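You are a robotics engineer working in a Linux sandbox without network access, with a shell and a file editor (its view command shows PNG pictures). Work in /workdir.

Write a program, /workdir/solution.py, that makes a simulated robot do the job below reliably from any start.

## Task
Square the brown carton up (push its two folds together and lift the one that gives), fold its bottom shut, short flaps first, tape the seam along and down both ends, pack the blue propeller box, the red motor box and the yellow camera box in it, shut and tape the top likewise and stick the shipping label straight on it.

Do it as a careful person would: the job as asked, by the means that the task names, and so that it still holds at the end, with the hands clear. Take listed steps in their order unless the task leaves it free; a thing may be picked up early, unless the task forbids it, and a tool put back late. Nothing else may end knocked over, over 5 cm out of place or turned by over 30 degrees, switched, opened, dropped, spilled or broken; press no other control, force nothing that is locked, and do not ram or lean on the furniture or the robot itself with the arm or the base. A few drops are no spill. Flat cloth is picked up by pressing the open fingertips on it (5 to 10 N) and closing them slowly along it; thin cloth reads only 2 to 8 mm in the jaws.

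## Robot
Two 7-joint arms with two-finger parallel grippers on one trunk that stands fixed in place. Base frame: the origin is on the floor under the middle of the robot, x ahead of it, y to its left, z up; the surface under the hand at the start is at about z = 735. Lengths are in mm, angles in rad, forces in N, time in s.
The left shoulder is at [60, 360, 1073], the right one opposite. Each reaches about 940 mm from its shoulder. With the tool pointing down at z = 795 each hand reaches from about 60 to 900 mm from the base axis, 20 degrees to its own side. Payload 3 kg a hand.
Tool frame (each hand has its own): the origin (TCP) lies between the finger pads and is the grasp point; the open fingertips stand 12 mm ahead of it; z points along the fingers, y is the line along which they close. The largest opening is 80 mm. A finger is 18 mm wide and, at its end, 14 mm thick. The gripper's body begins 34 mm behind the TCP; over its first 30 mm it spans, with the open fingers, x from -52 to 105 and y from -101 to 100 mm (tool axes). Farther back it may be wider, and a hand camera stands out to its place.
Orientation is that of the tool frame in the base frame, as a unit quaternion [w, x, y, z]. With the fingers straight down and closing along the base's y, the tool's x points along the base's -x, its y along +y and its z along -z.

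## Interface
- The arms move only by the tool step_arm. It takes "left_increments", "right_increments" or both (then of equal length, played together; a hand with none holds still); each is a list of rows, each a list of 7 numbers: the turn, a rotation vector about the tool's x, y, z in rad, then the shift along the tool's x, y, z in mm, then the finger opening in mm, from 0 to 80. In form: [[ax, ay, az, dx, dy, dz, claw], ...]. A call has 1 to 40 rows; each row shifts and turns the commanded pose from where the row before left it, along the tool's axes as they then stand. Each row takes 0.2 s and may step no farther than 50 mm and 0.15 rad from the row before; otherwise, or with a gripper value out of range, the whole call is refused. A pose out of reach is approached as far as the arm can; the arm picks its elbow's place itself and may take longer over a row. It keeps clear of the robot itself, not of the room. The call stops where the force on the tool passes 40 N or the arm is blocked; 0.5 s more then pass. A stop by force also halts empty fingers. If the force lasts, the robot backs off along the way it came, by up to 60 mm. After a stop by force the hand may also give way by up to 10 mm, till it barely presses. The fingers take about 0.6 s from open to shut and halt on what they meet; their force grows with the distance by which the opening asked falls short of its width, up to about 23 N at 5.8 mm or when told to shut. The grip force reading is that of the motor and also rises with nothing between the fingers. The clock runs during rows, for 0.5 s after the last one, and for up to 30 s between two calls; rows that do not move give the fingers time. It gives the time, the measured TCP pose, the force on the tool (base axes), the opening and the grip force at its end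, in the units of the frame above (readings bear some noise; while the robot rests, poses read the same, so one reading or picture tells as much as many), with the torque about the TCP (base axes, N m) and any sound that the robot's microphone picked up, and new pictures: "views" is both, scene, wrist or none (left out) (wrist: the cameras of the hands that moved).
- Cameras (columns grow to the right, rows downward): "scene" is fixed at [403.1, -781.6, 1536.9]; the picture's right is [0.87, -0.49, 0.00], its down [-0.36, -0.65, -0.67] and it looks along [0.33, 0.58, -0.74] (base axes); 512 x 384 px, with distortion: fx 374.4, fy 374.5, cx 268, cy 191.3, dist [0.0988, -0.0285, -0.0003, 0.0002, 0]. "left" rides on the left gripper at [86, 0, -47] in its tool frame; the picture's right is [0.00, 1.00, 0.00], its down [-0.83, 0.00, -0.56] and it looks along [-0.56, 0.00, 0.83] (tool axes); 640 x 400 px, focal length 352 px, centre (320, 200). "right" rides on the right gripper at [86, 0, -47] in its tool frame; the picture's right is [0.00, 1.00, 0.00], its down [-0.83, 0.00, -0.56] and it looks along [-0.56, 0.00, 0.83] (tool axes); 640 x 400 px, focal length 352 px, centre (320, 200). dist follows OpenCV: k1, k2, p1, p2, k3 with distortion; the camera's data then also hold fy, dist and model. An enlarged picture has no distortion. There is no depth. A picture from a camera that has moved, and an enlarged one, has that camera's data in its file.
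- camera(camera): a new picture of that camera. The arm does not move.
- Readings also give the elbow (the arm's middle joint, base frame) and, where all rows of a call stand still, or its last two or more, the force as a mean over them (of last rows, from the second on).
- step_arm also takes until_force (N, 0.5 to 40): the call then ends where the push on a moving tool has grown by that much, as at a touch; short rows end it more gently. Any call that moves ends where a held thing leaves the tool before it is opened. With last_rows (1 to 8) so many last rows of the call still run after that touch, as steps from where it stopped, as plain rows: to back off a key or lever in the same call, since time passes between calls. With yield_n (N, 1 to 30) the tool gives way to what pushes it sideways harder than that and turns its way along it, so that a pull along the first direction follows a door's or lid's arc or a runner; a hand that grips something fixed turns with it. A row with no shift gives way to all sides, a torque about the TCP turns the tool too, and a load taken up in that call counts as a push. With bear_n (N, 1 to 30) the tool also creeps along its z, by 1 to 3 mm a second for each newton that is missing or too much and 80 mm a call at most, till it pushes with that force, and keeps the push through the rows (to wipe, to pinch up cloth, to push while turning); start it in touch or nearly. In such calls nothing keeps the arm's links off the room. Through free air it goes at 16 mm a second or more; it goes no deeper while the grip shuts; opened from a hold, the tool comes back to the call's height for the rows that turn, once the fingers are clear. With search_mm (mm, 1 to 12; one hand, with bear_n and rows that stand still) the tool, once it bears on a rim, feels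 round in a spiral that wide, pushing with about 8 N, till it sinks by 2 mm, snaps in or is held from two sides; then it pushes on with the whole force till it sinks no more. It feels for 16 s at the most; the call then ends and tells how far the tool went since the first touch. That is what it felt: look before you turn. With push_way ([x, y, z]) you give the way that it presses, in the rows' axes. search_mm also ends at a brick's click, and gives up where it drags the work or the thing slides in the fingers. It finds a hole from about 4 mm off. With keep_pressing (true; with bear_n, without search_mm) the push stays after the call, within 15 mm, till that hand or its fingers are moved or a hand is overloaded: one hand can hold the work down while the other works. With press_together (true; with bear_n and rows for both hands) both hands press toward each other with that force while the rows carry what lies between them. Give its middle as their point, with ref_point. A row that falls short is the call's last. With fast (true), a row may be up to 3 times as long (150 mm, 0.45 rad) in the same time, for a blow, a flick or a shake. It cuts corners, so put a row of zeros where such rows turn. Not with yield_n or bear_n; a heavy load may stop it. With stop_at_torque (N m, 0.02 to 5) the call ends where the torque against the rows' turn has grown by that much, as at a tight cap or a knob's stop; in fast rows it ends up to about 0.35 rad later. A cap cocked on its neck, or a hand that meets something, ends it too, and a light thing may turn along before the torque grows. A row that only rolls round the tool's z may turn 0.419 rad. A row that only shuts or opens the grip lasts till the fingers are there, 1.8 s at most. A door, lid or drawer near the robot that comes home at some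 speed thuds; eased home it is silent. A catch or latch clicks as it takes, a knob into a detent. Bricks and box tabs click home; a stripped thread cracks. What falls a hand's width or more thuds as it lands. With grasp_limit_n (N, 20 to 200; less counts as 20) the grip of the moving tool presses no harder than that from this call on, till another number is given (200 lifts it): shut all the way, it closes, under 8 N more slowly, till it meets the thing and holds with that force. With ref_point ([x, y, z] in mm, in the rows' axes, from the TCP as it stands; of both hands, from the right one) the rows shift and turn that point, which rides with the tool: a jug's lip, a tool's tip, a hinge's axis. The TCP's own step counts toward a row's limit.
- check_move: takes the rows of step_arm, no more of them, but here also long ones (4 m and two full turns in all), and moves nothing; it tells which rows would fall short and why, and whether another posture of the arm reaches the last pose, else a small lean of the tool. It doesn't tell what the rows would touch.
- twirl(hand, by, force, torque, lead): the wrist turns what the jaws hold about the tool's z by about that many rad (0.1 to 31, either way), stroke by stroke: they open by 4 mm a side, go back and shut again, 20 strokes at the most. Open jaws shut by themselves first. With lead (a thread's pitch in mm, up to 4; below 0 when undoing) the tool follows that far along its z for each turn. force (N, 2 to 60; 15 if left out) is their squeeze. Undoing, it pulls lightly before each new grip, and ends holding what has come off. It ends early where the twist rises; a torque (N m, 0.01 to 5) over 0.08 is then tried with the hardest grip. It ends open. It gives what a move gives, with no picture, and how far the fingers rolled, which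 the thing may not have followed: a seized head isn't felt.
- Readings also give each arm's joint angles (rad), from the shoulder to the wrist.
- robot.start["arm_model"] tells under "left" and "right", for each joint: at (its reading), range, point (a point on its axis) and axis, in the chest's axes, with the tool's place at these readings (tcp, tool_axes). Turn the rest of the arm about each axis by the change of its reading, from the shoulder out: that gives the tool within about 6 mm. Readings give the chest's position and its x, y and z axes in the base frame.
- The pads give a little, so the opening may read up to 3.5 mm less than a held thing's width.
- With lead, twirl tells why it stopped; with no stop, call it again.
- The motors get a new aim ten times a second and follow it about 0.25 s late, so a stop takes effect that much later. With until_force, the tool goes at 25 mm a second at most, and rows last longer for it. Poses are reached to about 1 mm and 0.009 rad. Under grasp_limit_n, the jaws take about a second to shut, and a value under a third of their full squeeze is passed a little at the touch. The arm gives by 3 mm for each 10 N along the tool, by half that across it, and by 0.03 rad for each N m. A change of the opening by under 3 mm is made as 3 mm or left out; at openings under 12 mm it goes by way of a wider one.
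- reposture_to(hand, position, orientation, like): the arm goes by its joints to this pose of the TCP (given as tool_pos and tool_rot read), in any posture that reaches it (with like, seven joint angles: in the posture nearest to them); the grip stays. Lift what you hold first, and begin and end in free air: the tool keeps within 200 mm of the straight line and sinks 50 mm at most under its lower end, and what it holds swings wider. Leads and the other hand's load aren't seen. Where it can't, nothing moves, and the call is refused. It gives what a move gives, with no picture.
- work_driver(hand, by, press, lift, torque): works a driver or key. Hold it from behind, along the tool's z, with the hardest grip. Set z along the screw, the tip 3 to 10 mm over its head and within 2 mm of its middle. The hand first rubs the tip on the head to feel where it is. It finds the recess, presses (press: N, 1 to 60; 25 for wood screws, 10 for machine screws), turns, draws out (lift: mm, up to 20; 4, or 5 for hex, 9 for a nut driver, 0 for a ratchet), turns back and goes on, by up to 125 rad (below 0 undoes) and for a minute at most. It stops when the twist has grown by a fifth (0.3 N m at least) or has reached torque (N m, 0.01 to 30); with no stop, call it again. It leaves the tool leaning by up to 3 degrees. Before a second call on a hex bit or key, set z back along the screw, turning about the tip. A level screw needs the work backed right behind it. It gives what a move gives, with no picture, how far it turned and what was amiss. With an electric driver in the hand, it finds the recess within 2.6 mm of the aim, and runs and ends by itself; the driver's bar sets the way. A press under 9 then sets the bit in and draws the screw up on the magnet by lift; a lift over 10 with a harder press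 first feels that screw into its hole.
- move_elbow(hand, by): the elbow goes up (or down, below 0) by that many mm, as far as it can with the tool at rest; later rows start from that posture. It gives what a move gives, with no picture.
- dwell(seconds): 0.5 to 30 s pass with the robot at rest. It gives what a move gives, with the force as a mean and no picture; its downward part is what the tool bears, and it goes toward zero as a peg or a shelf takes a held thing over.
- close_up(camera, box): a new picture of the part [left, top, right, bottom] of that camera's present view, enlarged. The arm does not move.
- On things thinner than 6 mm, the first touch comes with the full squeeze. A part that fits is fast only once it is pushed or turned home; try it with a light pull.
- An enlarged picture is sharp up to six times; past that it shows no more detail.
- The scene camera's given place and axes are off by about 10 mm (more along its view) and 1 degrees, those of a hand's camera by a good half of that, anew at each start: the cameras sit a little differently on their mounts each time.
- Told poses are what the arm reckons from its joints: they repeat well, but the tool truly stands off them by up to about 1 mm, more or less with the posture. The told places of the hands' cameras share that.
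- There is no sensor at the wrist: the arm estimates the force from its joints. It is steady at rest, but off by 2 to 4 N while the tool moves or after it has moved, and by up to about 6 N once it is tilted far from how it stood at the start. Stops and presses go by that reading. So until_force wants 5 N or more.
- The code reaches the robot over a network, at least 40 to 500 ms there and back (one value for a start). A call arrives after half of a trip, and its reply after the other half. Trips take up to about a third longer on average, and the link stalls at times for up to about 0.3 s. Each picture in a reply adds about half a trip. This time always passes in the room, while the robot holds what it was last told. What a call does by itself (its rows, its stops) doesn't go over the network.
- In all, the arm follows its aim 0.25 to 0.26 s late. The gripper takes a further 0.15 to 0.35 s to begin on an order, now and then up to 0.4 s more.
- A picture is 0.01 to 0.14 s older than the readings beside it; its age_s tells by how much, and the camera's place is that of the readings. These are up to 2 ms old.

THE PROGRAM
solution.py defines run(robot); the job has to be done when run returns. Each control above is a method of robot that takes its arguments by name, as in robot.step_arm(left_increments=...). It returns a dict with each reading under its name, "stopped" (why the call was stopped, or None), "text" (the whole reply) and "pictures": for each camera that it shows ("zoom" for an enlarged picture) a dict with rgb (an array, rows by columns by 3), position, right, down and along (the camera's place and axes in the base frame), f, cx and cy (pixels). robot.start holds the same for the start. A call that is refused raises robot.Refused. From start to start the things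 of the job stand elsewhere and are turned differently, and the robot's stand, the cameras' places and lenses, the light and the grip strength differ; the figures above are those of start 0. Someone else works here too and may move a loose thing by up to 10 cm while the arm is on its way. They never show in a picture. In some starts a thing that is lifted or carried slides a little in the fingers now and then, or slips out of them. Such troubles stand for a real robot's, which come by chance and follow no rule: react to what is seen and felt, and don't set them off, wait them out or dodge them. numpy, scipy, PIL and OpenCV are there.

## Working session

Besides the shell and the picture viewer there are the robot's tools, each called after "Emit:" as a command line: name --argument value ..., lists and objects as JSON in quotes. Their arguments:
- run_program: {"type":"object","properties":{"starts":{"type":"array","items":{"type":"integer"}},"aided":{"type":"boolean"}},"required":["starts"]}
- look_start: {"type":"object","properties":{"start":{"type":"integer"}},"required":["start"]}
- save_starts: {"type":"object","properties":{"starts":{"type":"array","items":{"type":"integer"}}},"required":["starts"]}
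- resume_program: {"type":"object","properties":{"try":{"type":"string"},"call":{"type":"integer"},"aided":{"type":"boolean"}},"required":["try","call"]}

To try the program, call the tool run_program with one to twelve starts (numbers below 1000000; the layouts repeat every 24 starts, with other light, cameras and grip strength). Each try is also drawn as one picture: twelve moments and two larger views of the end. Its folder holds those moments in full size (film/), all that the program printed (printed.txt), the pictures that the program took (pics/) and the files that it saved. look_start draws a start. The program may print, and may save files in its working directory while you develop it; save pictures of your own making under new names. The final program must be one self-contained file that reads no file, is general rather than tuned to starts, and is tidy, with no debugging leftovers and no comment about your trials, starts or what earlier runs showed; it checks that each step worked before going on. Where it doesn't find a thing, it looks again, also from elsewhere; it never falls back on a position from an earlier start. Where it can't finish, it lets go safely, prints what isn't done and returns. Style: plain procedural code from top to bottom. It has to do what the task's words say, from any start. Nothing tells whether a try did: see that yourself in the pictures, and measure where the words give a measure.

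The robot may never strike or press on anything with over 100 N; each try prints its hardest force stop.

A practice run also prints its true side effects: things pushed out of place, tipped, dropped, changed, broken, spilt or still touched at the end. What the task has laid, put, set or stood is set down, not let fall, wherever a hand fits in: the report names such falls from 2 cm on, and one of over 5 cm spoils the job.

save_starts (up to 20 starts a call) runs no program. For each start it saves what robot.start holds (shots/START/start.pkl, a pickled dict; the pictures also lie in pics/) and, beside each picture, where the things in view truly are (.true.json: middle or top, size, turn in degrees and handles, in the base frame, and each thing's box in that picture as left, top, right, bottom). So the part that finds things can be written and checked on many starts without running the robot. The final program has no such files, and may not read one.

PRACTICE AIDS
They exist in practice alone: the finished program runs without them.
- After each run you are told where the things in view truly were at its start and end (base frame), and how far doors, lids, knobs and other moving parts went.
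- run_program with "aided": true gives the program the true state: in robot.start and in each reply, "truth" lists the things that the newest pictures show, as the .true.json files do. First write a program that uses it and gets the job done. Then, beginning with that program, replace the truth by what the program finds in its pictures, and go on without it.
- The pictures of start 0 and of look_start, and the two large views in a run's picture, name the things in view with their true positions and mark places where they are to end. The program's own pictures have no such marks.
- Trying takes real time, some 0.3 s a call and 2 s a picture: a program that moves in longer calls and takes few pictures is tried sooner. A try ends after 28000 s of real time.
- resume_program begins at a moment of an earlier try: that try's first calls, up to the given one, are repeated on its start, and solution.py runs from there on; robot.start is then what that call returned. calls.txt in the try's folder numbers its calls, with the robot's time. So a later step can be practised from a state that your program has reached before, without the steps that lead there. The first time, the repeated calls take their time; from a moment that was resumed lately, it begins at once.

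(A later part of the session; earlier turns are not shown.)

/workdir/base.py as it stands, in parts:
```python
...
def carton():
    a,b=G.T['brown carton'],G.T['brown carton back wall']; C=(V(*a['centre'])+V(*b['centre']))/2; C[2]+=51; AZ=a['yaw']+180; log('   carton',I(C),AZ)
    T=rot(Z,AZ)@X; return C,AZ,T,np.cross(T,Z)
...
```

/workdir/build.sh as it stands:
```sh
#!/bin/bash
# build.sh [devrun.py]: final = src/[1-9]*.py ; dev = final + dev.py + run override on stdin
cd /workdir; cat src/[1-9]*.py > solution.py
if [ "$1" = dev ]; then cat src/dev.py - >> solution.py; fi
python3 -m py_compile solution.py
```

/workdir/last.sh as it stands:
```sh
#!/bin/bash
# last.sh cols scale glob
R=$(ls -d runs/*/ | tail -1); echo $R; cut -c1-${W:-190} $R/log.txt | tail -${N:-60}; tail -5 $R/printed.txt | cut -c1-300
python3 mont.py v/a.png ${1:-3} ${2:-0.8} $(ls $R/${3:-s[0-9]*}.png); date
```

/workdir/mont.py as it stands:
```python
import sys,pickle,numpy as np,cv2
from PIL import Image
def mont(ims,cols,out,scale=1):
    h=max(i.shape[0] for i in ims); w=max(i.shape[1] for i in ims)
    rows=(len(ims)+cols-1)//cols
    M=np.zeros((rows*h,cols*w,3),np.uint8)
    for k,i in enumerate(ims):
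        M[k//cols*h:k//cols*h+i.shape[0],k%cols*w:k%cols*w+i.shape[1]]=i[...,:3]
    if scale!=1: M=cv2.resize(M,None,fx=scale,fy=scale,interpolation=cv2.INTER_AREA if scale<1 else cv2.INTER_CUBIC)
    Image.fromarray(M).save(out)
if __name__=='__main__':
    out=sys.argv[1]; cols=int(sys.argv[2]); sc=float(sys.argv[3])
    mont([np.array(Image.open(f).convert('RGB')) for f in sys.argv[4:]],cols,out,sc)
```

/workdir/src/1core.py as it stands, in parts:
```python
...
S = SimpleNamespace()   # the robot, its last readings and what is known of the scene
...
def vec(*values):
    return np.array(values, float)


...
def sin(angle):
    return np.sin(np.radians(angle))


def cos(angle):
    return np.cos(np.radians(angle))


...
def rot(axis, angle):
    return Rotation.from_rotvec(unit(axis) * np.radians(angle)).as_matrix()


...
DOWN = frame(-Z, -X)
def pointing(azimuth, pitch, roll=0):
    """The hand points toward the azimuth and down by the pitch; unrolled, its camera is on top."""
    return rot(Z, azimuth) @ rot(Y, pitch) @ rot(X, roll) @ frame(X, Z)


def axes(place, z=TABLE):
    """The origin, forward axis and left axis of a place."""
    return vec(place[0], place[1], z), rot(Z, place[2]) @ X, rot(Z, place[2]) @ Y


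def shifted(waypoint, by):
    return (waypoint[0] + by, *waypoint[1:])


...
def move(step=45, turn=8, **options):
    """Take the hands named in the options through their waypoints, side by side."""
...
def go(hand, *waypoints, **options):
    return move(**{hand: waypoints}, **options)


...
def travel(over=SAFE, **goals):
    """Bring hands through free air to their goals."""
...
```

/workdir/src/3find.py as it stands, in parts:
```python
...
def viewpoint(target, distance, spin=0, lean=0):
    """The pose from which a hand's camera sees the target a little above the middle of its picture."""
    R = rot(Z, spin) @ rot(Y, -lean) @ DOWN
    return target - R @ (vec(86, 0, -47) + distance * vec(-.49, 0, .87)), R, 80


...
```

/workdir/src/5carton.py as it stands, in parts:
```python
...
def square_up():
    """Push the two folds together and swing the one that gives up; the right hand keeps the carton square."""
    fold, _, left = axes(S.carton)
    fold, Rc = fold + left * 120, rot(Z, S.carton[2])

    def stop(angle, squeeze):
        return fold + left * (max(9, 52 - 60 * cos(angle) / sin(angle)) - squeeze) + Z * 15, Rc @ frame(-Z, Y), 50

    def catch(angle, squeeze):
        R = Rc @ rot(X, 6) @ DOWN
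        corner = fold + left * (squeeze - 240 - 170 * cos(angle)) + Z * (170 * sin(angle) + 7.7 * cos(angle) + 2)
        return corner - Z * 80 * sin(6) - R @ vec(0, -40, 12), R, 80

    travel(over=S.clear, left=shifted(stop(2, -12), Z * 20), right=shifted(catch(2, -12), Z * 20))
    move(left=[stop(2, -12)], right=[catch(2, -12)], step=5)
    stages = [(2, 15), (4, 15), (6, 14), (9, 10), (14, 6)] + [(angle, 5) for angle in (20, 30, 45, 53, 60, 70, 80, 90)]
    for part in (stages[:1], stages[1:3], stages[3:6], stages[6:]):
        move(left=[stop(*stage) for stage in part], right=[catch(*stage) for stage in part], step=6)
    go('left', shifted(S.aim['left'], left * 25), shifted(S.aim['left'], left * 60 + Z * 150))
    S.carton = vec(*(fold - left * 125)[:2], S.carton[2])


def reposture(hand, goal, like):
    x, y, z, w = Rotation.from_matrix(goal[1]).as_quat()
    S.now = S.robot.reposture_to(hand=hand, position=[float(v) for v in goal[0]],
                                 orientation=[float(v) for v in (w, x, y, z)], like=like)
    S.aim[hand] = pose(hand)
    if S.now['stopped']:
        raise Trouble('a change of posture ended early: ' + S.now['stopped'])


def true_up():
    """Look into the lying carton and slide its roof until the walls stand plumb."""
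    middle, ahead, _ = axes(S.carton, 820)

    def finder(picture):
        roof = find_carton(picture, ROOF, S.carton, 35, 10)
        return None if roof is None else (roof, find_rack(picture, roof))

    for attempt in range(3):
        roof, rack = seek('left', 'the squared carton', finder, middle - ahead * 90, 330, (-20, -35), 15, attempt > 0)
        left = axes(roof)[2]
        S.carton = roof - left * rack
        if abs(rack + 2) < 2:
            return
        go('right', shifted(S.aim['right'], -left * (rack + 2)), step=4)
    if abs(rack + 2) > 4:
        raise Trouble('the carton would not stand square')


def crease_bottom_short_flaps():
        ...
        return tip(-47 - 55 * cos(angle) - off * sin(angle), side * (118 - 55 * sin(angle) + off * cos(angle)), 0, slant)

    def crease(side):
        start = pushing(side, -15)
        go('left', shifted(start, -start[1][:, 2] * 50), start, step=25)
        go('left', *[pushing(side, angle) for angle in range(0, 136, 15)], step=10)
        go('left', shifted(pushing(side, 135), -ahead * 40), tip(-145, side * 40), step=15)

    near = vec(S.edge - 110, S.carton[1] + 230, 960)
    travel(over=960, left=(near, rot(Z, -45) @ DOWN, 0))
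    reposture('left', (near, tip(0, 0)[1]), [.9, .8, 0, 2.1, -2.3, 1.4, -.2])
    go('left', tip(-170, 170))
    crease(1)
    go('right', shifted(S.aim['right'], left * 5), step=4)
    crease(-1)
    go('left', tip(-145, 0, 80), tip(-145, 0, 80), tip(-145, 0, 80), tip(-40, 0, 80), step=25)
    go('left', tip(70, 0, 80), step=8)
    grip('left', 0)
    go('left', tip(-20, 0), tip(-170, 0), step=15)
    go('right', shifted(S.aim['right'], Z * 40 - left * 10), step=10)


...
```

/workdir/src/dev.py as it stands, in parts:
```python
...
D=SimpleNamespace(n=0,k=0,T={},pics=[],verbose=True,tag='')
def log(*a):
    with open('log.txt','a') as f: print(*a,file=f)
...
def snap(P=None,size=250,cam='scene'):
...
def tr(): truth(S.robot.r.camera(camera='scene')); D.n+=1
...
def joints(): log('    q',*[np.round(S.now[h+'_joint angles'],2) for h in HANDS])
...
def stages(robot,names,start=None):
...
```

Emit:
resume_program --try "037_start19" --call 58 --aided true

```text
start 19: the program ran to its end; ended at 249 s after 35 calls; force stops 0; side effects: order carton right bottom is still touched; picture: runs/040_start19/film.png
truly, at the start (base frame, mm): brown carton middle [684.0, -137.0, 737.0], turned -121.0 degrees; blue propeller box middle [490.0, 69.0, 750.0], turned 89.0 degrees; brown carton inside top [646.0, -114.0, 823.0], turned -121.0 degrees; red motor box middle [598.0, 295.0, 752.0], turned -165.0 degrees; yellow camera box middle [572.0, 103.0, 752.0], turned -160.0 degrees; shipping label middle [752.0, 120.0, 810.0], turned -97.0 degrees; brown carton back bottom flap middle [515.0, -233.0, 747.0], turned to 0.0 degrees (shut 90.0, open 0.0); brown carton right bottom flap middle [500.0, -265.0, 740.0], turned to -0.0 degrees (shut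 90.0, open 0.0); brown carton back wall middle [596.0, -282.0, 747.0], turned to 178.0 degrees (shut 90.0, open 0.0); label feeder middle [778.0, 117.0, 772.0], turned -97.0 degrees; brown carton right wall middle [577.0, -312.0, 740.0], turned to 2.0 degrees (shut 90.0, open 0.0); brown carton front bottom flap middle [604.0, -88.0, 737.0], turned to 0.0 degrees (shut 90.0, open 0.0); brown carton left bottom flap middle [625.0, -60.0, 744.0], turned to 0.0 degrees (shut 90.0, open 0.0); brown carton left wall middle [702.0, -107.0, 744.0], turned to 2.0 degrees (shut 90.0, open 0.0); brown carton back top flap middle [676.0, -331.0, 747.0], turned to 0.0 degrees (shut 90.0, open 0.0); brown carton right top flap middle [654.0, -359.0, 740.0], turned to -0.0 degrees (shut 90.0, open 0.0)
truly, at the end (base frame, mm): brown carton middle [499.0, 16.0, 738.0], turned -104.0 degrees; blue propeller box middle [564.0, 403.0, 750.0], turned 180.0 degrees; brown carton inside top [458.0, 26.0, 826.0], turned -104.0 degrees; red motor box middle [598.0, 295.0, 752.0], turned -165.0 degrees; yellow camera box middle [729.0, 266.0, 752.0], turned -180.0 degrees; shipping label middle [752.0, 120.0, 810.0], turned -97.0 degrees; brown carton right bottom flap middle [383.0, -92.0, 827.0], turned to -14.0 degrees (shut 90.0, open 0.0); brown carton right wall middle [471.0, -103.0, 825.0], turned to 89.9 degrees (shut 90.0, open 0.0); brown carton front bottom flap middle [408.0, 39.0, 739.0], turned to -1.5 degrees (shut 90.0, open 0.0); brown carton back bottom flap middle [412.0, 37.0, 914.0], turned to -1.2 degrees (shut 90.0, open 0.0); brown carton right top flap middle [558.0, -125.0, 823.0], turned to -0.0 degrees (shut 90.0, open 0.0); brown carton back wall middle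 [503.0, 14.0, 912.0], turned to 90.1 degrees (shut 90.0, open 0.0); brown carton left bottom flap middle [446.0, 128.0, 826.0], turned to 37.4 degrees (shut 90.0, open 0.0); brown carton front top flap middle [590.0, -7.0, 737.0], turned to 1.3 degrees (shut 90.0, open 0.0); brown carton back top flap middle [594.0, -9.0, 910.0], turned to 0.0 degrees (shut 90.0, open 0.0); brown carton left wall middle [531.0, 133.0, 825.0], turned to 89.9 degrees (shut 90.0, open 0.0)
truly, parts that move: brown carton back bottom flap turns from 90 (shut) to 0 (open) degrees: 0 at the start, -1.2 to 1.6 on the way, -1.2 at the end; brown carton right bottom flap turns from 90 (shut) to 0 (open) degrees: -0 at the start, -14.7 to 1.7 on the way, -14 at the end; brown carton back wall turns from 90 (shut) to 0 (open) degrees: 178 at the start, 86 to 178 on the way, 90.1 at the end; brown carton right wall turns from 90 (shut) to 0 (open) degrees: 2 at the start, 2 to 94 on the way, 89.9 at the end; brown carton front bottom flap turns from 90 (shut) to 0 (open) degrees: 0 at the start, -4.5 to 0.7 on the way, -1.5 at the end; brown carton left bottom flap turns from 90 (shut) to 0 (open) degrees: 0 at the start, 0 to 73.7 on the way, 37.4 at the end; brown carton left wall turns from 90 (shut) to 0 (open) degrees: 2 at the start, 2 to 94 on the way, 89.9 at the end; brown carton back top flap turns from 90 (shut) to 0 (open) degrees: 0 at the start, 0 to 0 on the way, 0 at the end
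```

```bash
cd /workdir; ./last.sh 2 1
```

```text
runs/040_start19/
#59 l(329,-49,1034) e(1,1,2) F(1,0,0) g80  
#61 r(546,-178,924) e(2,0,9) F(-2,-2,17) g80  
    T (548,-94,737,-90,0) lW=89
   carton est [548.2 -91.6  -0. ] q0.66 true front ([548.0, -94.0, 737.0], -90.0) back [548.0, -96.0, 910.0]
== true_up call 63 t=164
#64 l(353,139,961) e(0,0,1) F(2,-1,0) g0  
#65 l(352,138,960) e(-1,0,0) F(-1,-1,-2) g0 j4!0.03  
#66 l(366,78,792) e(0,0,0) F(-3,-2,-2) g0  
#67 l(441,55,792) e(1,-1,0) F(-1,-1,-1) g0  
#68 l(518,-22,792) e(-1,-1,0) F(-4,-2,-1) g0  
#69 l(392,-52,792) e(0,0,0) F(-2,-1,-1) g0  
#70 r(549,-173,923) e(4,0,9) F(4,-4,14) g80  
#71 l(440,-236,791) e(-1,-1,-1) F(-2,0,-1) g0  
#72 l(519,-163,792) e(-1,0,0) F(-4,-1,-2) g0  
#73 l(392,-132,792) e(0,0,0) F(-1,-2,-2) g0  
#74 l(497,-92,792) e(0,0,0) F(-1,-2,-1) g80  
#75 l(607,-92,791) e(1,-1,-1) F(-1,-1,-2) g80  
#76 l(608,-93,792) e(1,-2,0) F(-1,-3,-1) g23  
#77 l(368,-91,792) e(1,0,0) F(0,-1,1) g3  
#78 r(545,-184,957) e(1,-1,2) F(1,0,-1) g80  
    T (499,16,738,-104,1) fbF=-2 lbF=37 lW=90 rbF=-14
   carton est [548.2 -91.6  -0. ] q0.66 true front ([499.0, 16.0, 738.0], -104.0) back [503.0, 15.0, 912.0]
== crease_bottom_short_flaps call 79 t=213
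   snap s01
    T (499,16,738,-104,1) fbF=-2 lbF=37 lW=90 rbF=-14
#81 r(548,-168,1152) e(0,0,2) F(0,0,0) g80  
#83 r(511,-158,1151) e(0,-1,1) F(3,-1,1) g80  
#85 r(472,-91,1152) e(0,0,2) F(2,-2,0) g80  
#87 r(547,-216,1239) e(-1,0,2) F(2,1,1) g80  
#89 r(486,-199,1238) e(0,0,2) F(4,-3,2) g80  
#91 r(424,-91,1238) e(0,0,2) F(3,-1,2) g80  
FAIL Trouble('the squared carton was not found') [('stand_bottom_up', 830), ('seek', 518)]
    q [ 1.13  0.81  0.2   2.14 -1.9   1.65 -0.24] [ 0.8  -0.34 -0.13  2.   -0.05  1.48  0.68]
   snap s02
    T (499,16,738,-104,1) lbF=37 lW=90 rbF=-14
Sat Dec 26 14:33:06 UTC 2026
```

```bash
cd /workdir; cat > src/devx.py <<'E'
E
./build.sh dev <<'E'
def test():
    middle, ahead, left = axes(S.carton, 792)
    R = pointing(S.carton[2], 0)
    def tip(x, y, opening=0):
        return middle + ahead * (x - 12) + left * y, R, opening
    def pushing(side, angle):
        off = 2 + 14 * abs(cos(angle))
        return tip(-47 - 55 * cos(angle) - off * sin(angle), side * (118 - 55 * sin(angle) + off * cos(angle)))
    near = vec(S.edge - 100, S.carton[1] + 230, 960)
    travel(over=960, left=(near, rot(Z,-45)@DOWN, 0))
    reposture('left', (near, R), [.9, .8, 0, 2.1, -2.3, 1.4, -.2]); joints()
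    go('left', tip(-170,170), pushing(1,-15)); tr()
    D.verbose=True
    for a in range(0,136,15):
        move(left=[pushing(1,a)],right=[S.aim['right']],step=10); tr()
        if a in(75,105): snap([550,-80,800],200)
def run(robot): stages(robot,[test],'/workdir/runs/040_start19/mark_true_up.pkl')
E
rm src/devx.py
```

```text
(no output)
```

Emit:
resume_program --try "040_start19" --call 63 --aided true

```text
start 19: the program ran to its end; ended at 198 s after 26 calls; force stops 0; side effects: order carton right is still touched; order carton back is still touched; order carton left bottom is still touched; order carton front bottom is still touched; picture: runs/041_start19/film.png
truly, at the start (base frame, mm): brown carton middle [684.0, -137.0, 737.0], turned -121.0 degrees; blue propeller box middle [490.0, 69.0, 750.0], turned 89.0 degrees; brown carton inside top [646.0, -114.0, 823.0], turned -121.0 degrees; red motor box middle [598.0, 295.0, 752.0], turned -165.0 degrees; yellow camera box middle [572.0, 103.0, 752.0], turned -160.0 degrees; shipping label middle [752.0, 120.0, 810.0], turned -97.0 degrees; brown carton back bottom flap middle [515.0, -233.0, 747.0], turned to 0.0 degrees (shut 90.0, open 0.0); brown carton right bottom flap middle [500.0, -265.0, 740.0], turned to -0.0 degrees (shut 90.0, open 0.0); brown carton back wall middle [596.0, -282.0, 747.0], turned to 178.0 degrees (shut 90.0, open 0.0); label feeder middle [778.0, 117.0, 772.0], turned -97.0 degrees; brown carton right wall middle [577.0, -312.0, 740.0], turned to 2.0 degrees (shut 90.0, open 0.0); brown carton front bottom flap middle [604.0, -88.0, 737.0], turned to 0.0 degrees (shut 90.0, open 0.0); brown carton left bottom flap middle [625.0, -60.0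, 744.0], turned to 0.0 degrees (shut 90.0, open 0.0); brown carton left wall middle [702.0, -107.0, 744.0], turned to 2.0 degrees (shut 90.0, open 0.0); brown carton back top flap middle [676.0, -331.0, 747.0], turned to 0.0 degrees (shut 90.0, open 0.0); brown carton right top flap middle [654.0, -359.0, 740.0], turned to -0.0 degrees (shut 90.0, open 0.0)
truly, at the end (base frame, mm): brown carton middle [569.0, -97.0, 737.0], turned -100.0 degrees; blue propeller box middle [564.0, 403.0, 750.0], turned 180.0 degrees; red motor box middle [598.0, 295.0, 752.0], turned -165.0 degrees; shipping label middle [752.0, 120.0, 810.0], turned -97.0 degrees; brown carton left bottom flap middle [537.0, -11.0, 824.0], turned to 89.4 degrees (shut 90.0, open 0.0); brown carton back wall middle [569.0, -97.0, 910.0], turned to 89.9 degrees (shut 90.0, open 0.0); brown carton front bottom flap middle [477.0, -81.0, 737.0], turned to 0.0 degrees (shut 90.0, open 0.0); brown carton left wall middle [590.0, 23.0, 824.0], turned to 90.1 degrees (shut 90.0, open 0.0); brown carton right wall middle [548.0, -217.0, 824.0], turned to 90.1 degrees (shut 90.0, open 0.0); brown carton back bottom flap middle [477.0, -81.0, 910.0], turned to 0.0 degrees (shut 90.0, open 0.0); brown carton back top flap middle [662.0, -113.0, 910.0], turned to 0.0 degrees (shut 90.0, open 0.0); brown carton right bottom flap middle [460.0, -202.0, 823.0], turned to -0.0 degrees (shut 90.0, open 0.0); brown carton right top flap middle [637.0, -233.0, 823.0], turned to -0.0 degrees (shut 90.0, open 0.0); brown carton left top flap middle [679.0, 7.0, 824.0], turned to 0.0 degrees (shut 90.0, open 0.0); brown carton front top flap middle [662.0, -113.0, 737.0], turned to 0.1 degrees (shut 90.0, open 0.0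); label feeder middle [778.0, 117.0, 772.0], turned -97.0 degrees
truly, parts that move: brown carton back bottom flap turns from 90 (shut) to 0 (open) degrees: 0 at the start, 0 to 0 on the way, 0 at the end; brown carton right bottom flap turns from 90 (shut) to 0 (open) degrees: -0 at the start, -0 to -0 on the way, -0 at the end; brown carton back wall turns from 90 (shut) to 0 (open) degrees: 178 at the start, 87.7 to 178 on the way, 89.9 at the end; brown carton right wall turns from 90 (shut) to 0 (open) degrees: 2 at the start, 2 to 92.3 on the way, 90.1 at the end; brown carton front bottom flap turns from 90 (shut) to 0 (open) degrees: 0 at the start, 0 to 0.1 on the way, 0 at the end; brown carton left bottom flap turns from 90 (shut) to 0 (open) degrees: 0 at the start, 0 to 94 on the way, 89.4 at the end; brown carton left wall turns from 90 (shut) to 0 (open) degrees: 2 at the start, 2 to 92.3 on the way, 90.1 at the end; brown carton back top flap turns from 90 (shut) to 0 (open) degrees: 0 at the start, 0 to 0 on the way, 0 at the end
```

```bash
cd /workdir; ./last.sh 2 1
```

```text
runs/041_start19/
#64 l(363,139,961) e(0,1,1) F(2,0,0) g0  
#65 l(362,138,960) e(-1,0,0) F(0,-1,-1) g0 j4!0.04  
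    q [ 0.95 -0.11  0.19  3.   -1.99  1.45 -0.22] [ 0.79  0.14 -0.44  2.34  0.23  0.65  0.19]
#66 l(440,56,792) e(0,0,0) F(-2,-1,-3) g0  
    T (548,-94,737,-90,0) lW=89
#68 l(434,42,792) e(0,0,0) F(-2,0,-1) g0 r(547,-178,924) e(2,0,9) F(-2,-2,17) g80  
    T (548,-94,737,-90,0) lbF=5 lW=89
#70 l(432,28,792) e(0,1,0) F(-2,3,-1) g0 r(547,-178,924) e(2,0,9) F(-2,-3,17) g80  
    T (547,-94,737,-90,0) lbF=13 lW=89
#72 l(434,12,792) e(0,1,0) F(-2,3,-1) g0 r(547,-179,924) e(3,-1,9) F(-1,-3,17) g80  
    T (546,-95,737,-89,0) lbF=28 lW=89
#74 l(442,-2,791) e(0,2,-1) F(-2,4,-1) g0 r(547,-179,924) e(3,-1,9) F(-1,-4,17) g80  
    T (545,-96,737,-89,0) lbF=44 lW=90
#76 l(453,-15,792) e(-1,1,0) F(-3,3,0) g0 r(547,-179,924) e(3,-1,9) F(-1,-3,16) g80  
    T (545,-96,737,-89,0) lbF=60 lW=90
#78 l(468,-25,791) e(-1,1,-1) F(-4,2,0) g0 r(547,-179,924) e(3,-1,9) F(0,-3,17) g80  
    T (545,-96,737,-89,0) lbF=76 lW=90
   snap s01
    T (545,-96,737,-89,0) lbF=76 lW=90
#81 l(485,-29,791) e(-3,0,-1) F(-5,1,0) g0 r(547,-179,924) e(3,-1,9) F(1,-3,16) g80  
    T (547,-96,737,-89,0) lbF=89 lW=90
#83 l(496,-29,791) e(-2,-1,-1) F(-4,-1,0) g0 r(547,-178,924) e(3,0,9) F(2,-3,16) g80  
    T (553,-98,737,-92,0) lbF=92 lW=90
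   snap s02
    T (553,-98,737,-92,0) lbF=92 lW=90
#86 l(507,-28,792) e(-2,-2,0) F(-5,-3,0) g0 r(548,-178,924) e(3,0,9) F(2,-2,16) g80  
    T (558,-99,737,-94,0) lbF=94 lW=91
#88 l(518,-22,791) e(-2,-2,-1) F(-4,-3,-1) g0 r(547,-178,924) e(3,0,9) F(2,-1,16) g80  
    T (569,-97,737,-100,0) lbF=90 lW=90
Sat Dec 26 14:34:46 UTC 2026
```

```bash
cd /workdir; python3 - <<'E'
s=open('src/5carton.py').read()
s=s.replace('''    go('left', shifted(S.aim['left'], left * 25), shifted(S.aim['left'], left * 60 + Z * 150))
    S.carton = vec(*(fold - left * 125)[:2], S.carton[2])
''','''    go('left', shifted(S.aim['left'], left * 25), shifted(S.aim['left'], left * 60 + Z * 150))
    S.carton = vec(*(fold - left * 125)[:2], S.carton[2])

    def stepping(foot, side, tilt, opening):
        R = Rc @ rot(X, tilt) @ DOWN
        return foot - R @ vec(0, side * (opening / 2 + 7), 12), R, opening

    # One fingertip stays pressed on the roof while the other steps toward its middle.
    foot = S.aim['right'][0] + S.aim['right'][1] @ vec(0, 47, 12) - Z * 2
    openings = range(80, 15, -8)
    go('right', stepping(foot, 1, -7, 80), *[stepping(foot, 1, -7, o) for o in [*openings, 16, 16]], turn=3)
    foot = foot - left * 30
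    go('right', stepping(foot, -1, 7, 16), *[stepping(foot, -1, 7, o) for o in [*openings[::-1], 80, 80]],
       stepping(foot - Z, -1, 0, 80), turn=3)
''')
s=s.replace("near = vec(S.edge - 110, S.carton[1] + 230, 960)","near = vec(max(S.edge - 100, 390), S.carton[1] + 250, 940)")
open('src/5carton.py','w').write(s)
E
./build.sh dev <<'E'
def run(robot): stages(robot,['square_up','true_up','crease_bottom_short_flaps',lambda:snap([550,-90,820],250),'stand_bottom_up',lambda:snap([600,-130,850],280)],'/workdir/runs/037_start19/mark_drag_carton.pkl')
E
```

```text
(no output)
```

Emit:
resume_program --try "037_start19" --call 50 --aided true

```text
start 19: the program ran to its end; ended at 170 s after 12 calls; force stops 0; side effects: order carton back is still touched; picture: runs/042_start19/film.png
truly, at the start (base frame, mm): brown carton middle [684.0, -137.0, 737.0], turned -121.0 degrees; blue propeller box middle [490.0, 69.0, 750.0], turned 89.0 degrees; brown carton inside top [646.0, -114.0, 823.0], turned -121.0 degrees; red motor box middle [598.0, 295.0, 752.0], turned -165.0 degrees; yellow camera box middle [572.0, 103.0, 752.0], turned -160.0 degrees; shipping label middle [752.0, 120.0, 810.0], turned -97.0 degrees; brown carton back bottom flap middle [515.0, -233.0, 747.0], turned to 0.0 degrees (shut 90.0, open 0.0); brown carton right bottom flap middle [500.0, -265.0, 740.0], turned to -0.0 degrees (shut 90.0, open 0.0); brown carton back wall middle [596.0, -282.0, 747.0], turned to 178.0 degrees (shut 90.0, open 0.0); label feeder middle [778.0, 117.0, 772.0], turned -97.0 degrees; brown carton right wall middle [577.0, -312.0, 740.0], turned to 2.0 degrees (shut 90.0, open 0.0); brown carton front bottom flap middle [604.0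, -88.0, 737.0], turned to 0.0 degrees (shut 90.0, open 0.0); brown carton left bottom flap middle [625.0, -60.0, 744.0], turned to 0.0 degrees (shut 90.0, open 0.0); brown carton left wall middle [702.0, -107.0, 744.0], turned to 2.0 degrees (shut 90.0, open 0.0); brown carton back top flap middle [676.0, -331.0, 747.0], turned to 0.0 degrees (shut 90.0, open 0.0); brown carton right top flap middle [654.0, -359.0, 740.0], turned to -0.0 degrees (shut 90.0, open 0.0)
truly, at the end (base frame, mm): brown carton middle [548.0, -94.0, 737.0], turned -91.0 degrees; blue propeller box middle [564.0, 403.0, 750.0], turned 180.0 degrees; red motor box middle [598.0, 295.0, 752.0], turned -165.0 degrees; yellow camera box middle [729.0, 266.0, 752.0], turned -180.0 degrees; shipping label middle [752.0, 120.0, 810.0], turned -97.0 degrees; brown carton back wall middle [548.0, -87.0, 910.0], turned to 87.8 degrees (shut 90.0, open 0.0); brown carton back top flap middle [642.0, -88.0, 910.0], turned to 0.0 degrees (shut 90.0, open 0.0); brown carton back bottom flap middle [454.0, -86.0, 910.0], turned to 0.0 degrees (shut 90.0, open 0.0); brown carton right wall middle [547.0, -212.0, 824.0], turned to 92.2 degrees (shut 90.0, open 0.0); brown carton left wall middle [549.0, 31.0, 824.0], turned to 92.2 degrees (shut 90.0, open 0.0); brown carton right top flap middle [637.0, -213.0, 823.0], turned to -0.0 degrees (shut 90.0, open 0.0); brown carton right bottom flap middle [457.0, -211.0, 823.0], turned to -0.0 degrees (shut 90.0, open 0.0); brown carton left top flap middle [639.0, 31.0, 824.0], turned to 0.0 degrees (shut 90.0, open 0.0); brown carton left bottom flap middle [459.0, 32.0, 824.0], turned to 0.0 degrees (shut 90.0, open 0.0); brown carton front bottom flap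 middle [454.0, -93.0, 737.0], turned to 0.2 degrees (shut 90.0, open 0.0); label feeder middle [778.0, 117.0, 772.0], turned -97.0 degrees
truly, parts that move: brown carton back bottom flap turns from 90 (shut) to 0 (open) degrees: 0 at the start, 0 to 0 on the way, 0 at the end; brown carton right bottom flap turns from 90 (shut) to 0 (open) degrees: -0 at the start, -0 to -0 on the way, -0 at the end; brown carton back wall turns from 90 (shut) to 0 (open) degrees: 178 at the start, 87.6 to 178 on the way, 87.8 at the end; brown carton right wall turns from 90 (shut) to 0 (open) degrees: 2 at the start, 2 to 92.4 on the way, 92.2 at the end; brown carton front bottom flap turns from 90 (shut) to 0 (open) degrees: 0 at the start, 0 to 0.2 on the way, 0.2 at the end; brown carton left bottom flap turns from 90 (shut) to 0 (open) degrees: 0 at the start, 0 to 0 on the way, 0 at the end; brown carton left wall turns from 90 (shut) to 0 (open) degrees: 2 at the start, 2 to 92.4 on the way, 92.2 at the end; brown carton back top flap turns from 90 (shut) to 0 (open) degrees: 0 at the start, 0 to 0 on the way, 0 at the end
```

```bash
cd /workdir; ./last.sh 2 1
```

```text
runs/042_start19/
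#51 l(548,48,771) e(1,0,1) F(2,1,1) g50 r(543,-356,781) e(1,0,2) F(0,-1,0) g80  
#52 l(548,48,751) e(1,0,1) F(1,0,2) g50 r(543,-355,760) e(1,1,2) F(1,-1,1) g80  
#53 l(550,36,751) e(3,14,1) F(-2,33,8) g50 r(543,-344,760) e(1,-15,2) F(0,-34,1) g80  
#54 l(550,36,751) e(3,13,1) F(0,33,7) g50 r(544,-343,773) e(1,-14,2) F(0,-33,2) g80  
#55 l(549,37,751) e(2,5,1) F(2,14,3) g50 r(543,-333,813) e(1,-5,3) F(2,-14,3) g80  
#56 l(551,80,756) e(3,5,6) F(1,18,10) g50 r(546,-172,923) e(2,-3,9) F(-3,-11,18) g80  
#57 l(549,136,902) e(0,1,2) F(1,1,1) g50  
#58 r(547,-134,925) e(2,0,6) F(2,-3,10) g16  
#59 r(548,-104,924) e(2,0,7) F(1,-1,11) g80  
    T (548,-94,737,-91,0) lW=92
   carton est [545.3 -97.6  -0.8] q0.80 true front ([548.0, -94.0, 737.0], -91.0) back [548.0, -87.0, 910.0]
== square_up call 60 t=166
#61 l(438,40,1034) e(109,90,1) F(1,0,1) g80  
FAIL Trouble('a move ended early: out of reach') [('true_up', 797), ('seek', 514), ('travel', 179), ('move', 133)]
    q [ 0.41 -0.18  0.3   2.4   0.01  0.78 -0.25] [ 0.92  0.23 -0.44  2.21  0.14  0.71  0.41]
   snap s01
    T (548,-94,737,-91,0) lW=92
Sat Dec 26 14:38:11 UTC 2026
```

```bash
cd /workdir; python3 - <<'E'
s=open('src/5carton.py').read()
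s=s.replace("stepping(foot - Z, -1, 0, 80), turn=3)","stepping(foot - Z * 6, -1, 0, 80), turn=3)")
s=s.replace('''    for attempt in range(3):
        roof, rack''','''    travel(over=S.clear, left=viewpoint(middle - ahead * 110 + Y * 190, 330, -20, 15))
    for attempt in range(3):
        roof, rack''')
open('src/5carton.py','w').write(s)
E
./build.sh dev <<'E'
def run(robot): stages(robot,['square_up','true_up','crease_bottom_short_flaps',lambda:snap([550,-90,820],250),'stand_bottom_up',lambda:snap([600,-130,850],280)],'/workdir/runs/037_start19/mark_drag_carton.pkl')
E
```

```text
(no output)
```

Emit:
resume_program --try "037_start19" --call 50 --aided true

```text
start 19: the program ran to its end; ended at 218 s after 30 calls; force stops 1, the hardest at 40 N; side effects: order carton right bottom is still touched; order carton front bottom is still touched; picture: runs/043_start19/film.png
truly, at the start (base frame, mm): brown carton middle [684.0, -137.0, 737.0], turned -121.0 degrees; blue propeller box middle [490.0, 69.0, 750.0], turned 89.0 degrees; brown carton inside top [646.0, -114.0, 823.0], turned -121.0 degrees; red motor box middle [598.0, 295.0, 752.0], turned -165.0 degrees; yellow camera box middle [572.0, 103.0, 752.0], turned -160.0 degrees; shipping label middle [752.0, 120.0, 810.0], turned -97.0 degrees; brown carton back bottom flap middle [515.0, -233.0, 747.0], turned to 0.0 degrees (shut 90.0, open 0.0); brown carton right bottom flap middle [500.0, -265.0, 740.0], turned to -0.0 degrees (shut 90.0, open 0.0); brown carton back wall middle [596.0, -282.0, 747.0], turned to 178.0 degrees (shut 90.0, open 0.0); label feeder middle [778.0, 117.0, 772.0], turned -97.0 degrees; brown carton right wall middle [577.0, -312.0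, 740.0], turned to 2.0 degrees (shut 90.0, open 0.0); brown carton front bottom flap middle [604.0, -88.0, 737.0], turned to 0.0 degrees (shut 90.0, open 0.0); brown carton left bottom flap middle [625.0, -60.0, 744.0], turned to 0.0 degrees (shut 90.0, open 0.0); brown carton left wall middle [702.0, -107.0, 744.0], turned to 2.0 degrees (shut 90.0, open 0.0); brown carton back top flap middle [676.0, -331.0, 747.0], turned to 0.0 degrees (shut 90.0, open 0.0); brown carton right top flap middle [654.0, -359.0, 740.0], turned to -0.0 degrees (shut 90.0, open 0.0)
truly, at the end (base frame, mm): brown carton middle [607.0, -100.0, 737.0], turned -113.0 degrees; blue propeller box middle [564.0, 403.0, 750.0], turned 180.0 degrees; red motor box middle [598.0, 295.0, 752.0], turned -165.0 degrees; yellow camera box middle [729.0, 266.0, 752.0], turned -180.0 degrees; shipping label middle [752.0, 120.0, 810.0], turned -97.0 degrees; brown carton back wall middle [604.0, -106.0, 910.0], turned to 92.5 degrees (shut 90.0, open 0.0); brown carton back bottom flap middle [517.0, -70.0, 910.0], turned to 0.9 degrees (shut 90.0, open 0.0); brown carton front bottom flap middle [520.0, -63.0, 737.0], turned to 0.0 degrees (shut 90.0, open 0.0); brown carton right bottom flap middle [546.0, -167.0, 825.0], turned to 113.0 degrees (shut 90.0, open 0.0); brown carton left bottom flap middle [569.0, 11.0, 822.0], turned to 44.8 degrees (shut 90.0, open 0.0); brown carton right wall middle [558.0, -215.0, 824.0], turned to 87.5 degrees (shut 90.0, open 0.0); brown carton back top flap middle [690.0, -142.0, 910.0], turned to 0.0 degrees (shut 90.0, open 0.0); brown carton left wall middle [652.0, 9.0, 824.0], turned to 87.5 degrees (shut 90.0, open 0.0); brown carton front top flap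 middle [693.0, -136.0, 737.0], turned to 0.1 degrees (shut 90.0, open 0.0); brown carton right top flap middle [641.0, -250.0, 823.0], turned to -0.0 degrees (shut 90.0, open 0.0); brown carton left top flap middle [735.0, -25.0, 824.0], turned to 0.0 degrees (shut 90.0, open 0.0)
truly, parts that move: brown carton back bottom flap turns from 90 (shut) to 0 (open) degrees: 0 at the start, -4.4 to 0.9 on the way, 0.9 at the end; brown carton right bottom flap turns from 90 (shut) to 0 (open) degrees: -0 at the start, -0 to 135.9 on the way, 113 at the end; brown carton back wall turns from 90 (shut) to 0 (open) degrees: 178 at the start, 85.7 to 178 on the way, 92.5 at the end; brown carton right wall turns from 90 (shut) to 0 (open) degrees: 2 at the start, 2 to 94.3 on the way, 87.5 at the end; brown carton front bottom flap turns from 90 (shut) to 0 (open) degrees: 0 at the start, 0 to 4.1 on the way, 0 at the end; brown carton left bottom flap turns from 90 (shut) to 0 (open) degrees: 0 at the start, 0 to 80.9 on the way, 44.8 at the end; brown carton left wall turns from 90 (shut) to 0 (open) degrees: 2 at the start, 2 to 94.3 on the way, 87.5 at the end; brown carton back top flap turns from 90 (shut) to 0 (open) degrees: 0 at the start, 0 to 0 on the way, 0 at the end
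```

```bash
cd /workdir; N=46 ./last.sh 2 1
```

```text
runs/043_start19/
#51 l(548,48,771) e(1,0,1) F(2,1,1) g50 r(543,-356,781) e(1,0,2) F(0,-1,0) g80  
#52 l(548,48,752) e(1,0,2) F(1,0,2) g50 r(543,-355,760) e(1,1,2) F(1,-1,1) g80  
#53 l(549,36,752) e(2,14,2) F(-2,33,8) g50 r(543,-344,760) e(1,-15,2) F(0,-34,1) g80  
#54 l(550,36,752) e(3,13,2) F(-1,33,7) g50 r(543,-343,772) e(1,-14,2) F(0,-32,2) g80  
#55 l(549,37,751) e(2,5,1) F(1,14,3) g50 r(543,-334,813) e(1,-5,3) F(2,-15,3) g80  
#56 l(551,80,755) e(3,5,5) F(1,17,9) g50 r(546,-172,923) e(2,-3,9) F(-4,-10,18) g80  
#57 l(549,135,900) e(0,0,0) F(1,0,0) g50  
#58 r(547,-134,925) e(2,0,6) F(2,-3,11) g16  
#59 r(548,-103,924) e(3,1,12) F(-1,-1,21) g80  
    T (548,-94,737,-90,0) lW=93
   carton est [545.3 -97.6  -0.8] q0.80 true front ([548.0, -94.0, 737.0], -90.0) back [548.0, -86.0, 910.0]
== square_up call 60 t=165
#61 l(309,140,1034) e(1,0,1) F(1,-1,2) g80 j4!0.09  
#62 l(330,-51,1035) e(2,-1,3) F(1,1,1) g80  
#63 l(328,-50,1032) e(0,0,0) F(1,0,0) g80  
#65 r(548,-113,924) e(3,2,12) F(0,0,22) g80  
    T (548,-94,737,-90,0) lW=89
   carton est [546.8 -92.3  -1. ] q0.63 true front ([548.0, -94.0, 737.0], -90.0) back [548.0, -96.0, 910.0]
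== true_up call 67 t=177
#68 l(389,159,940) e(-1,1,0) F(1,0,1) g0  
#69 l(390,157,941) e(0,0,1) F(-1,-1,-2) g0 j4!0.05  
#70 l(368,82,791) e(0,1,-1) F(-1,-1,-2) g0  
#71 l(441,58,791) e(0,1,-1) F(-1,-2,-1) g0  
#72 l(508,-28,790) e(-11,-7,-2) F(-20,-8,1) g0  
#73 l(390,-48,790) e(-1,1,-2) F(-1,0,-2) g0  
#74 r(552,-108,925) e(6,2,13) F(7,-2,24) g80  
#75 l(436,-234,790) e(-1,1,-2) F(-2,-1,-1) g0  
#76 l(512,-162,790) e(-5,0,-2) F(-11,1,4) g0  
#77 l(389,-128,790) e(0,1,-2) F(-1,-2,-1) g0  
#78 l(496,-90,791) e(1,2,-1) F(1,-1,0) g80  
#79 l(552,-94,790) e(-53,-1,-2) F(-1,-1,1) g80 stopped in row 10 (right hand): the force on the tool passed its limit at 40 N (the readin stops so far: 1, the hardest at 40 N
FAIL Trouble('a move ended early: stopped in row 10 (right hand): the force on the tool passed its limit at 40 N (the readings are from after the stop); the commanded pose is now the measure
    q [ 0.74  0.91  0.24  1.91 -2.3   1.47 -0.38] [ 0.91  0.24 -0.44  2.21  0.13  0.72  0.39]
   snap s01
    T (607,-100,737,-113,0) lbF=45 lW=88 rbF=113
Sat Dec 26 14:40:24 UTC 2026
```

```bash
cd /workdir; python3 - <<'E'
s=open('src/5carton.py').read()
s=s.replace("abs(rack + 2) < 2","abs(rack + 7) < 2").replace("-left * (rack + 2)","-left * (rack + 7)").replace("abs(rack + 2) > 4","abs(rack + 7) > 4")
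s=s.replace("shifted(S.aim['right'], left * 5), step=4)\n    crease(-1)","shifted(S.aim['right'], left * 13), step=4)\n    crease(-1)\n    go('right', shifted(S.aim['right'], -left * 6), step=4)")
open('src/5carton.py','w').write(s)
s=open('src/dev.py').read()
s+='''def tracing(fn):
    """run fn with every multi-waypoint go split up and traced"""
    global go
    old=go
    def g(hand,*ws,**o):
        for w in ws:
            r=old(hand,w,**o); tr()
        return r
    go=g
    try: fn()
    finally: go=old
'''
open('src/dev.py','w').write(s)
E
./build.sh dev <<'E'
def run(robot): stages(robot,['true_up',lambda:tracing(crease_bottom_short_flaps),lambda:snap([550,-90,820],250),'stand_bottom_up',lambda:snap([600,-130,850],280)],'/workdir/runs/043_start19/mark_square_up.pkl')
E
cat > terse.sh <<'E'
#!/bin/bash
# joins T lines onto the move lines
R=${1:-$(ls -d runs/*/ | tail -1)}; python3 - $R <<'P'
import sys,re
o=[]
for l in open(sys.argv[1]+'/log.txt'):
    l=l.rstrip()
    if l.startswith('    T') and o: o[-1]+=' |'+l[5:]
    else: o.append(l)
import os
for l in o[-int(os.environ.get('N',70)):]: print(re.sub(' +',' ',l)[:int(os.environ.get('W',190))])
P
python3 mont.py v/a.png ${C:-2} ${Z:-1} $(ls $R/s[0-9]*.png) 2>/dev/null; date
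E
chmod +x terse.sh
```

```text
(no output)
```

Emit:
resume_program --try "043_start19" --call 60 --aided true

```text
start 19: the program ran to its end; ended at 308 s after 105 calls; force stops 0; side effects: none; picture: runs/044_start19/film.png
truly, at the start (base frame, mm): brown carton middle [684.0, -137.0, 737.0], turned -121.0 degrees; blue propeller box middle [490.0, 69.0, 750.0], turned 89.0 degrees; brown carton inside top [646.0, -114.0, 823.0], turned -121.0 degrees; red motor box middle [598.0, 295.0, 752.0], turned -165.0 degrees; yellow camera box middle [572.0, 103.0, 752.0], turned -160.0 degrees; shipping label middle [752.0, 120.0, 810.0], turned -97.0 degrees; brown carton back bottom flap middle [515.0, -233.0, 747.0], turned to 0.0 degrees (shut 90.0, open 0.0); brown carton right bottom flap middle [500.0, -265.0, 740.0], turned to -0.0 degrees (shut 90.0, open 0.0); brown carton back wall middle [596.0, -282.0, 747.0], turned to 178.0 degrees (shut 90.0, open 0.0); label feeder middle [778.0, 117.0, 772.0], turned -97.0 degrees; brown carton right wall middle [577.0, -312.0, 740.0], turned to 2.0 degrees (shut 90.0, open 0.0); brown carton front bottom flap middle [604.0, -88.0, 737.0], turned to 0.0 degrees (shut 90.0, open 0.0); brown carton left bottom flap middle [625.0, -60.0, 744.0], turned to 0.0 degrees (shut 90.0, open 0.0); brown carton left wall middle [702.0, -107.0, 744.0], turned to 2.0 degrees (shut 90.0, open 0.0); brown carton back top flap middle [676.0, -331.0, 747.0], turned to 0.0 degrees (shut 90.0, open 0.0); brown carton right top flap middle [654.0, -359.0, 740.0], turned to -0.0 degrees (shut 90.0, open 0.0)
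truly, at the end (base frame, mm): brown carton middle [570.0, -212.0, 871.0], turned -15.0 degrees; brown carton inside top [593.0, -128.0, 916.0], turned -15.0 degrees; yellow camera box middle [729.0, 266.0, 752.0], turned -180.0 degrees; shipping label middle [752.0, 120.0, 810.0], turned -97.0 degrees; brown carton back bottom flap middle [622.0, -46.0, 965.0], turned to -0.2 degrees (shut 90.0, open 0.0); brown carton back wall middle [622.0, -46.0, 871.0], turned to 92.3 degrees (shut 90.0, open 0.0); brown carton right bottom flap middle [672.0, -148.0, 913.0], turned to 96.6 degrees (shut 90.0, open 0.0); brown carton left bottom flap middle [519.0, -110.0, 913.0], turned to 97.4 degrees (shut 90.0, open 0.0); brown carton front bottom flap middle [570.0, -212.0, 965.0], turned to 0.7 degrees (shut 90.0, open 0.0); brown carton right wall middle [713.0, -161.0, 871.0], turned to 87.7 degrees (shut 90.0, open 0.0); brown carton left wall middle [478.0, -97.0, 871.0], turned to 87.7 degrees (shut 90.0, open 0.0); brown carton back top flap middle [622.0, -46.0, 778.0], turned to -0.1 degrees (shut 90.0, open 0.0); brown carton right top flap middle [713.0, -161.0, 782.0], turned to -0.0 degrees (shut 90.0, open 0.0); brown carton left top flap middle [478.0, -97.0, 782.0], turned to 0.0 degrees (shut 90.0, open 0.0); brown carton front top flap middle [570.0, -212.0, 778.0], turned to 0.3 degrees (shut 90.0, open 0.0); label feeder middle [778.0, 117.0, 772.0], turned -97.0 degrees
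truly, parts that move: brown carton back bottom flap turns from 90 (shut) to 0 (open) degrees: 0 at the start, -7.9 to 1.4 on the way, -0.2 at the end; brown carton right bottom flap turns from 90 (shut) to 0 (open) degrees: -0 at the start, -0 to 157.4 on the way, 96.6 at the end; brown carton back wall turns from 90 (shut) to 0 (open) degrees: 178 at the start, 87.2 to 178 on the way, 92.3 at the end; brown carton right wall turns from 90 (shut) to 0 (open) degrees: 2 at the start, 2 to 92.8 on the way, 87.7 at the end; brown carton front bottom flap turns from 90 (shut) to 0 (open) degrees: 0 at the start, -0.1 to 0.9 on the way, 0.7 at the end; brown carton left bottom flap turns from 90 (shut) to 0 (open) degrees: 0 at the start, 0 to 157.1 on the way, 97.4 at the end; brown carton left wall turns from 90 (shut) to 0 (open) degrees: 2 at the start, 2 to 92.8 on the way, 87.7 at the end; brown carton back top flap turns from 90 (shut) to 0 (open) degrees: 0 at the start, -0.1 to 0 on the way, -0.1 at the end
```

```bash
cd /workdir; ./terse.sh
```

```text
#61 l(308,141,1033) e(0,1,1) F(1,-1,2) g80 j4!0.09
#62 l(330,-50,1035) e(1,0,2) F(0,0,1) g80
#64 r(548,-119,924) e(3,1,12) F(-1,-1,22) g80 | (548,-94,737,-90,0) lW=87
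 carton est [546.7 -92.7 -1. ] q0.50 true front ([548.0, -94.0, 737.0], -90.0) back [548.0, -102.0, 910.0]
== true_up call 66 t=175
#67 l(390,157,942) e(0,0,2) F(1,0,1) g0
#68 l(390,157,940) e(0,0,0) F(-1,-1,-2) g0 j4!0.05
#69 l(368,81,791) e(0,1,-1) F(-2,-1,0) g0 | (548,-94,737,-90,0) lW=87
#71 l(391,58,792) e(0,1,0) F(-2,-2,-1) g0 | (548,-94,737,-90,0) lW=87
#73 l(441,57,792) e(0,1,0) F(-2,-2,-1) g0 | (548,-94,737,-90,0) lW=87
#75 l(435,44,792) e(0,1,0) F(0,0,-2) g0 | (548,-94,737,-90,0) lbF=4 lW=87
#77 l(433,30,792) e(0,1,0) F(-2,2,-2) g0 | (548,-94,737,-90,0) lbF=12 lW=87
#79 l(436,15,791) e(2,3,-1) F(0,5,-1) g0 | (548,-94,737,-90,0) lbF=25 lW=87
#81 l(442,-1,791) e(0,2,-1) F(-2,5,-3) g0 | (548,-94,737,-90,0) lbF=41 lW=87
#83 l(453,-13,791) e(-1,3,-1) F(-5,8,0) g0 | (548,-94,737,-90,0) lbF=55 lW=87
#85 l(466,-23,792) e(-3,2,0) F(-8,5,1) g0 | (549,-95,737,-90,0) lbF=69 lW=88
#87 l(485,-28,792) e(-2,0,0) F(-6,1,-1) g0 | (549,-96,737,-91,0) lbF=85 lW=88
#89 l(494,-29,792) e(-4,-1,0) F(-9,0,-1) g0 | (550,-96,737,-91,0) lbF=94 lW=88
#91 l(506,-27,792) e(-2,-1,0) F(-7,-1,1) g0 | (550,-96,737,-91,0) lbF=111 lW=88
#93 l(517,-23,791) e(-3,-2,-1) F(-7,-1,0) g0 | (550,-96,737,-91,0) lbF=127 lW=88
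#95 l(480,-21,792) e(0,0,0) F(-1,-2,-1) g0 | (550,-96,737,-91,0) lbF=79 lW=88
#97 l(391,-50,792) e(0,0,0) F(0,-1,-2) g0 | (550,-96,737,-91,0) lbF=67 lW=88
#99 r(550,-106,924) e(4,1,12) F(4,-2,20) g80 | (550,-96,737,-91,0) lbF=66 lW=92
#101 l(388,-221,792) e(-1,0,0) F(-1,-1,-1) g0 | (550,-96,737,-91,0) lbF=66 lW=92
#103 l(433,-235,790) e(-4,0,-2) F(-9,-1,-3) g0 | (555,-91,737,-86,1) lbF=66 lW=91
#105 l(431,-222,792) e(1,0,0) F(0,-3,-1) g0 | (554,-91,737,-87,1) lbF=66 lW=91 rbF=9
#107 l(429,-209,792) e(0,-1,0) F(1,-6,0) g0 | (552,-91,737,-87,0) lbF=66 lW=91 rbF=17
#109 l(432,-194,792) e(0,-2,0) F(1,-6,-2) g0 | (552,-91,737,-87,0) lbF=66 lW=91 rbF=30
#111 l(438,-180,792) e(-1,-2,0) F(-2,-5,0) g0 | (552,-91,737,-87,0) lbF=66 lW=91 rbF=41
#113 l(450,-167,792) e(-1,-1,0) F(-3,-5,-3) g0 | (552,-91,737,-87,0) lbF=66 lW=91 rbF=54
#115 l(464,-159,792) e(-3,-1,0) F(-7,-2,0) g0 | (552,-91,737,-87,0) lbF=66 lW=91 rbF=66
#117 l(483,-154,791) e(-2,1,-1) F(-6,-1,-1) g0 | (552,-90,737,-87,0) lbF=66 lW=90 rbF=81
#119 l(494,-155,791) e(-2,1,-1) F(-6,0,0) g0 | (552,-90,737,-87,0) lbF=66 lW=90 rbF=90
#121 l(504,-157,791) e(-2,1,-1) F(-7,2,1) g0 | (552,-90,737,-87,0) lbF=66 lW=90 rbF=100
#123 l(516,-160,791) e(-1,2,-1) F(-5,4,0) g0 | (552,-90,737,-87,0) lbF=66 lW=90 rbF=116
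#125 l(477,-162,791) e(0,0,-1) F(-1,-2,-2) g0 | (552,-90,737,-87,0) lbF=66 lW=90 rbF=75
#127 l(391,-129,792) e(2,0,0) F(-1,-1,-2) g0 | (552,-90,737,-87,0) lbF=66 lW=90 rbF=61
#129 r(550,-112,924) e(5,0,12) F(5,-1,21) g80 | (552,-90,737,-87,0) lbF=66 lW=88 rbF=60
#131 l(390,-90,791) e(1,0,-1) F(-3,-3,-1) g80 | (552,-90,737,-87,0) lbF=66 lW=88 rbF=60
#133 l(390,-90,791) e(1,0,-1) F(-3,-3,-1) g80 | (551,-90,737,-87,0) lbF=66 lW=88 rbF=60
#135 l(390,-90,791) e(1,0,-1) F(-3,-3,-1) g80 | (551,-90,737,-87,0) lbF=66 lW=88 rbF=60
#137 l(495,-92,791) e(0,0,-1) F(-4,-2,-1) g80 | (552,-90,737,-87,0) lbF=96 lW=88 rbF=90
#139 l(601,-95,791) e(-3,-2,-1) F(-9,-1,1) g80 the left wrist leant on something, up to 13 N | (559,-90,737,-88,0) bbF=-7 lbF=157 lW=88 rbF=157
#141 l(602,-95,790) e(-2,-2,-2) F(-7,-1,1) g0 the left wrist leant on something, up to 6 N | (559,-90,737,-88,0) bbF=-8 lbF=157 lW=88 rbF=157
#143 l(602,-95,790) e(-2,-2,-2) F(-7,-1,1) g0 the left wrist leant on something, up to 6 N | (559,-90,737,-88,0) bbF=-8 lbF=157 lW=88 rbF=157
#145 l(602,-95,790) e(-2,-2,-2) F(-7,-1,1) g0 the left wrist leant on something, up to 6 N | (559,-90,737,-88,0) bbF=-8 lbF=157 lW=88 rbF=157
#147 l(516,-92,791) e(1,0,-1) F(-1,-3,-1) g0 the left wrist leant on something, up to 6 N | (558,-90,737,-88,0) lbF=99 lW=88 rbF=98
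#149 l(366,-88,792) e(1,1,0) F(-1,-1,-3) g0 | (558,-90,737,-88,0) lbF=98 lW=88 rbF=97
#151 r(546,-123,953) e(1,0,2) F(2,1,-1) g80 | (554,-92,737,-88,0) lbF=98 lW=88 rbF=97
 snap s01 | (554,-92,737,-88,0) lbF=98 lW=88 rbF=97
#154 r(547,-169,1152) e(0,0,2) F(1,0,1) g80
#156 r(419,-480,1092) e(-1,0,2) F(1,-2,1) g80
#157 l(370,-106,908) e(2,0,-1) F(-1,-2,-1) g50
#158 l(446,-103,908) e(2,0,-1) F(-2,-1,-1) g50
#159 l(446,-103,910) e(2,0,1) F(-3,-1,3) g3
#160 l(624,-46,999) e(2,0,-2) F(2,0,0) g3
#161 l(624,-46,982) e(1,0,0) F(0,2,5) g3
#162 l(624,-46,981) e(1,0,0) F(0,1,1) g30
#163 l(625,-46,1039) e(2,0,-2) F(0,0,-1) g30 | (570,-212,871,-15,90) lbF=97 lW=88 rbF=97
 carton est [ 600. -130. -15.] q0.72 true front ([570.0, -212.0, 871.0], -15.0) back [622.0, -46.0, 871.0]
== stand_bottom_up call 164 t=307
 snap s02 | (570,-212,871,-15,90) lbF=97 lW=88 rbF=97
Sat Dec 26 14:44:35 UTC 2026
```

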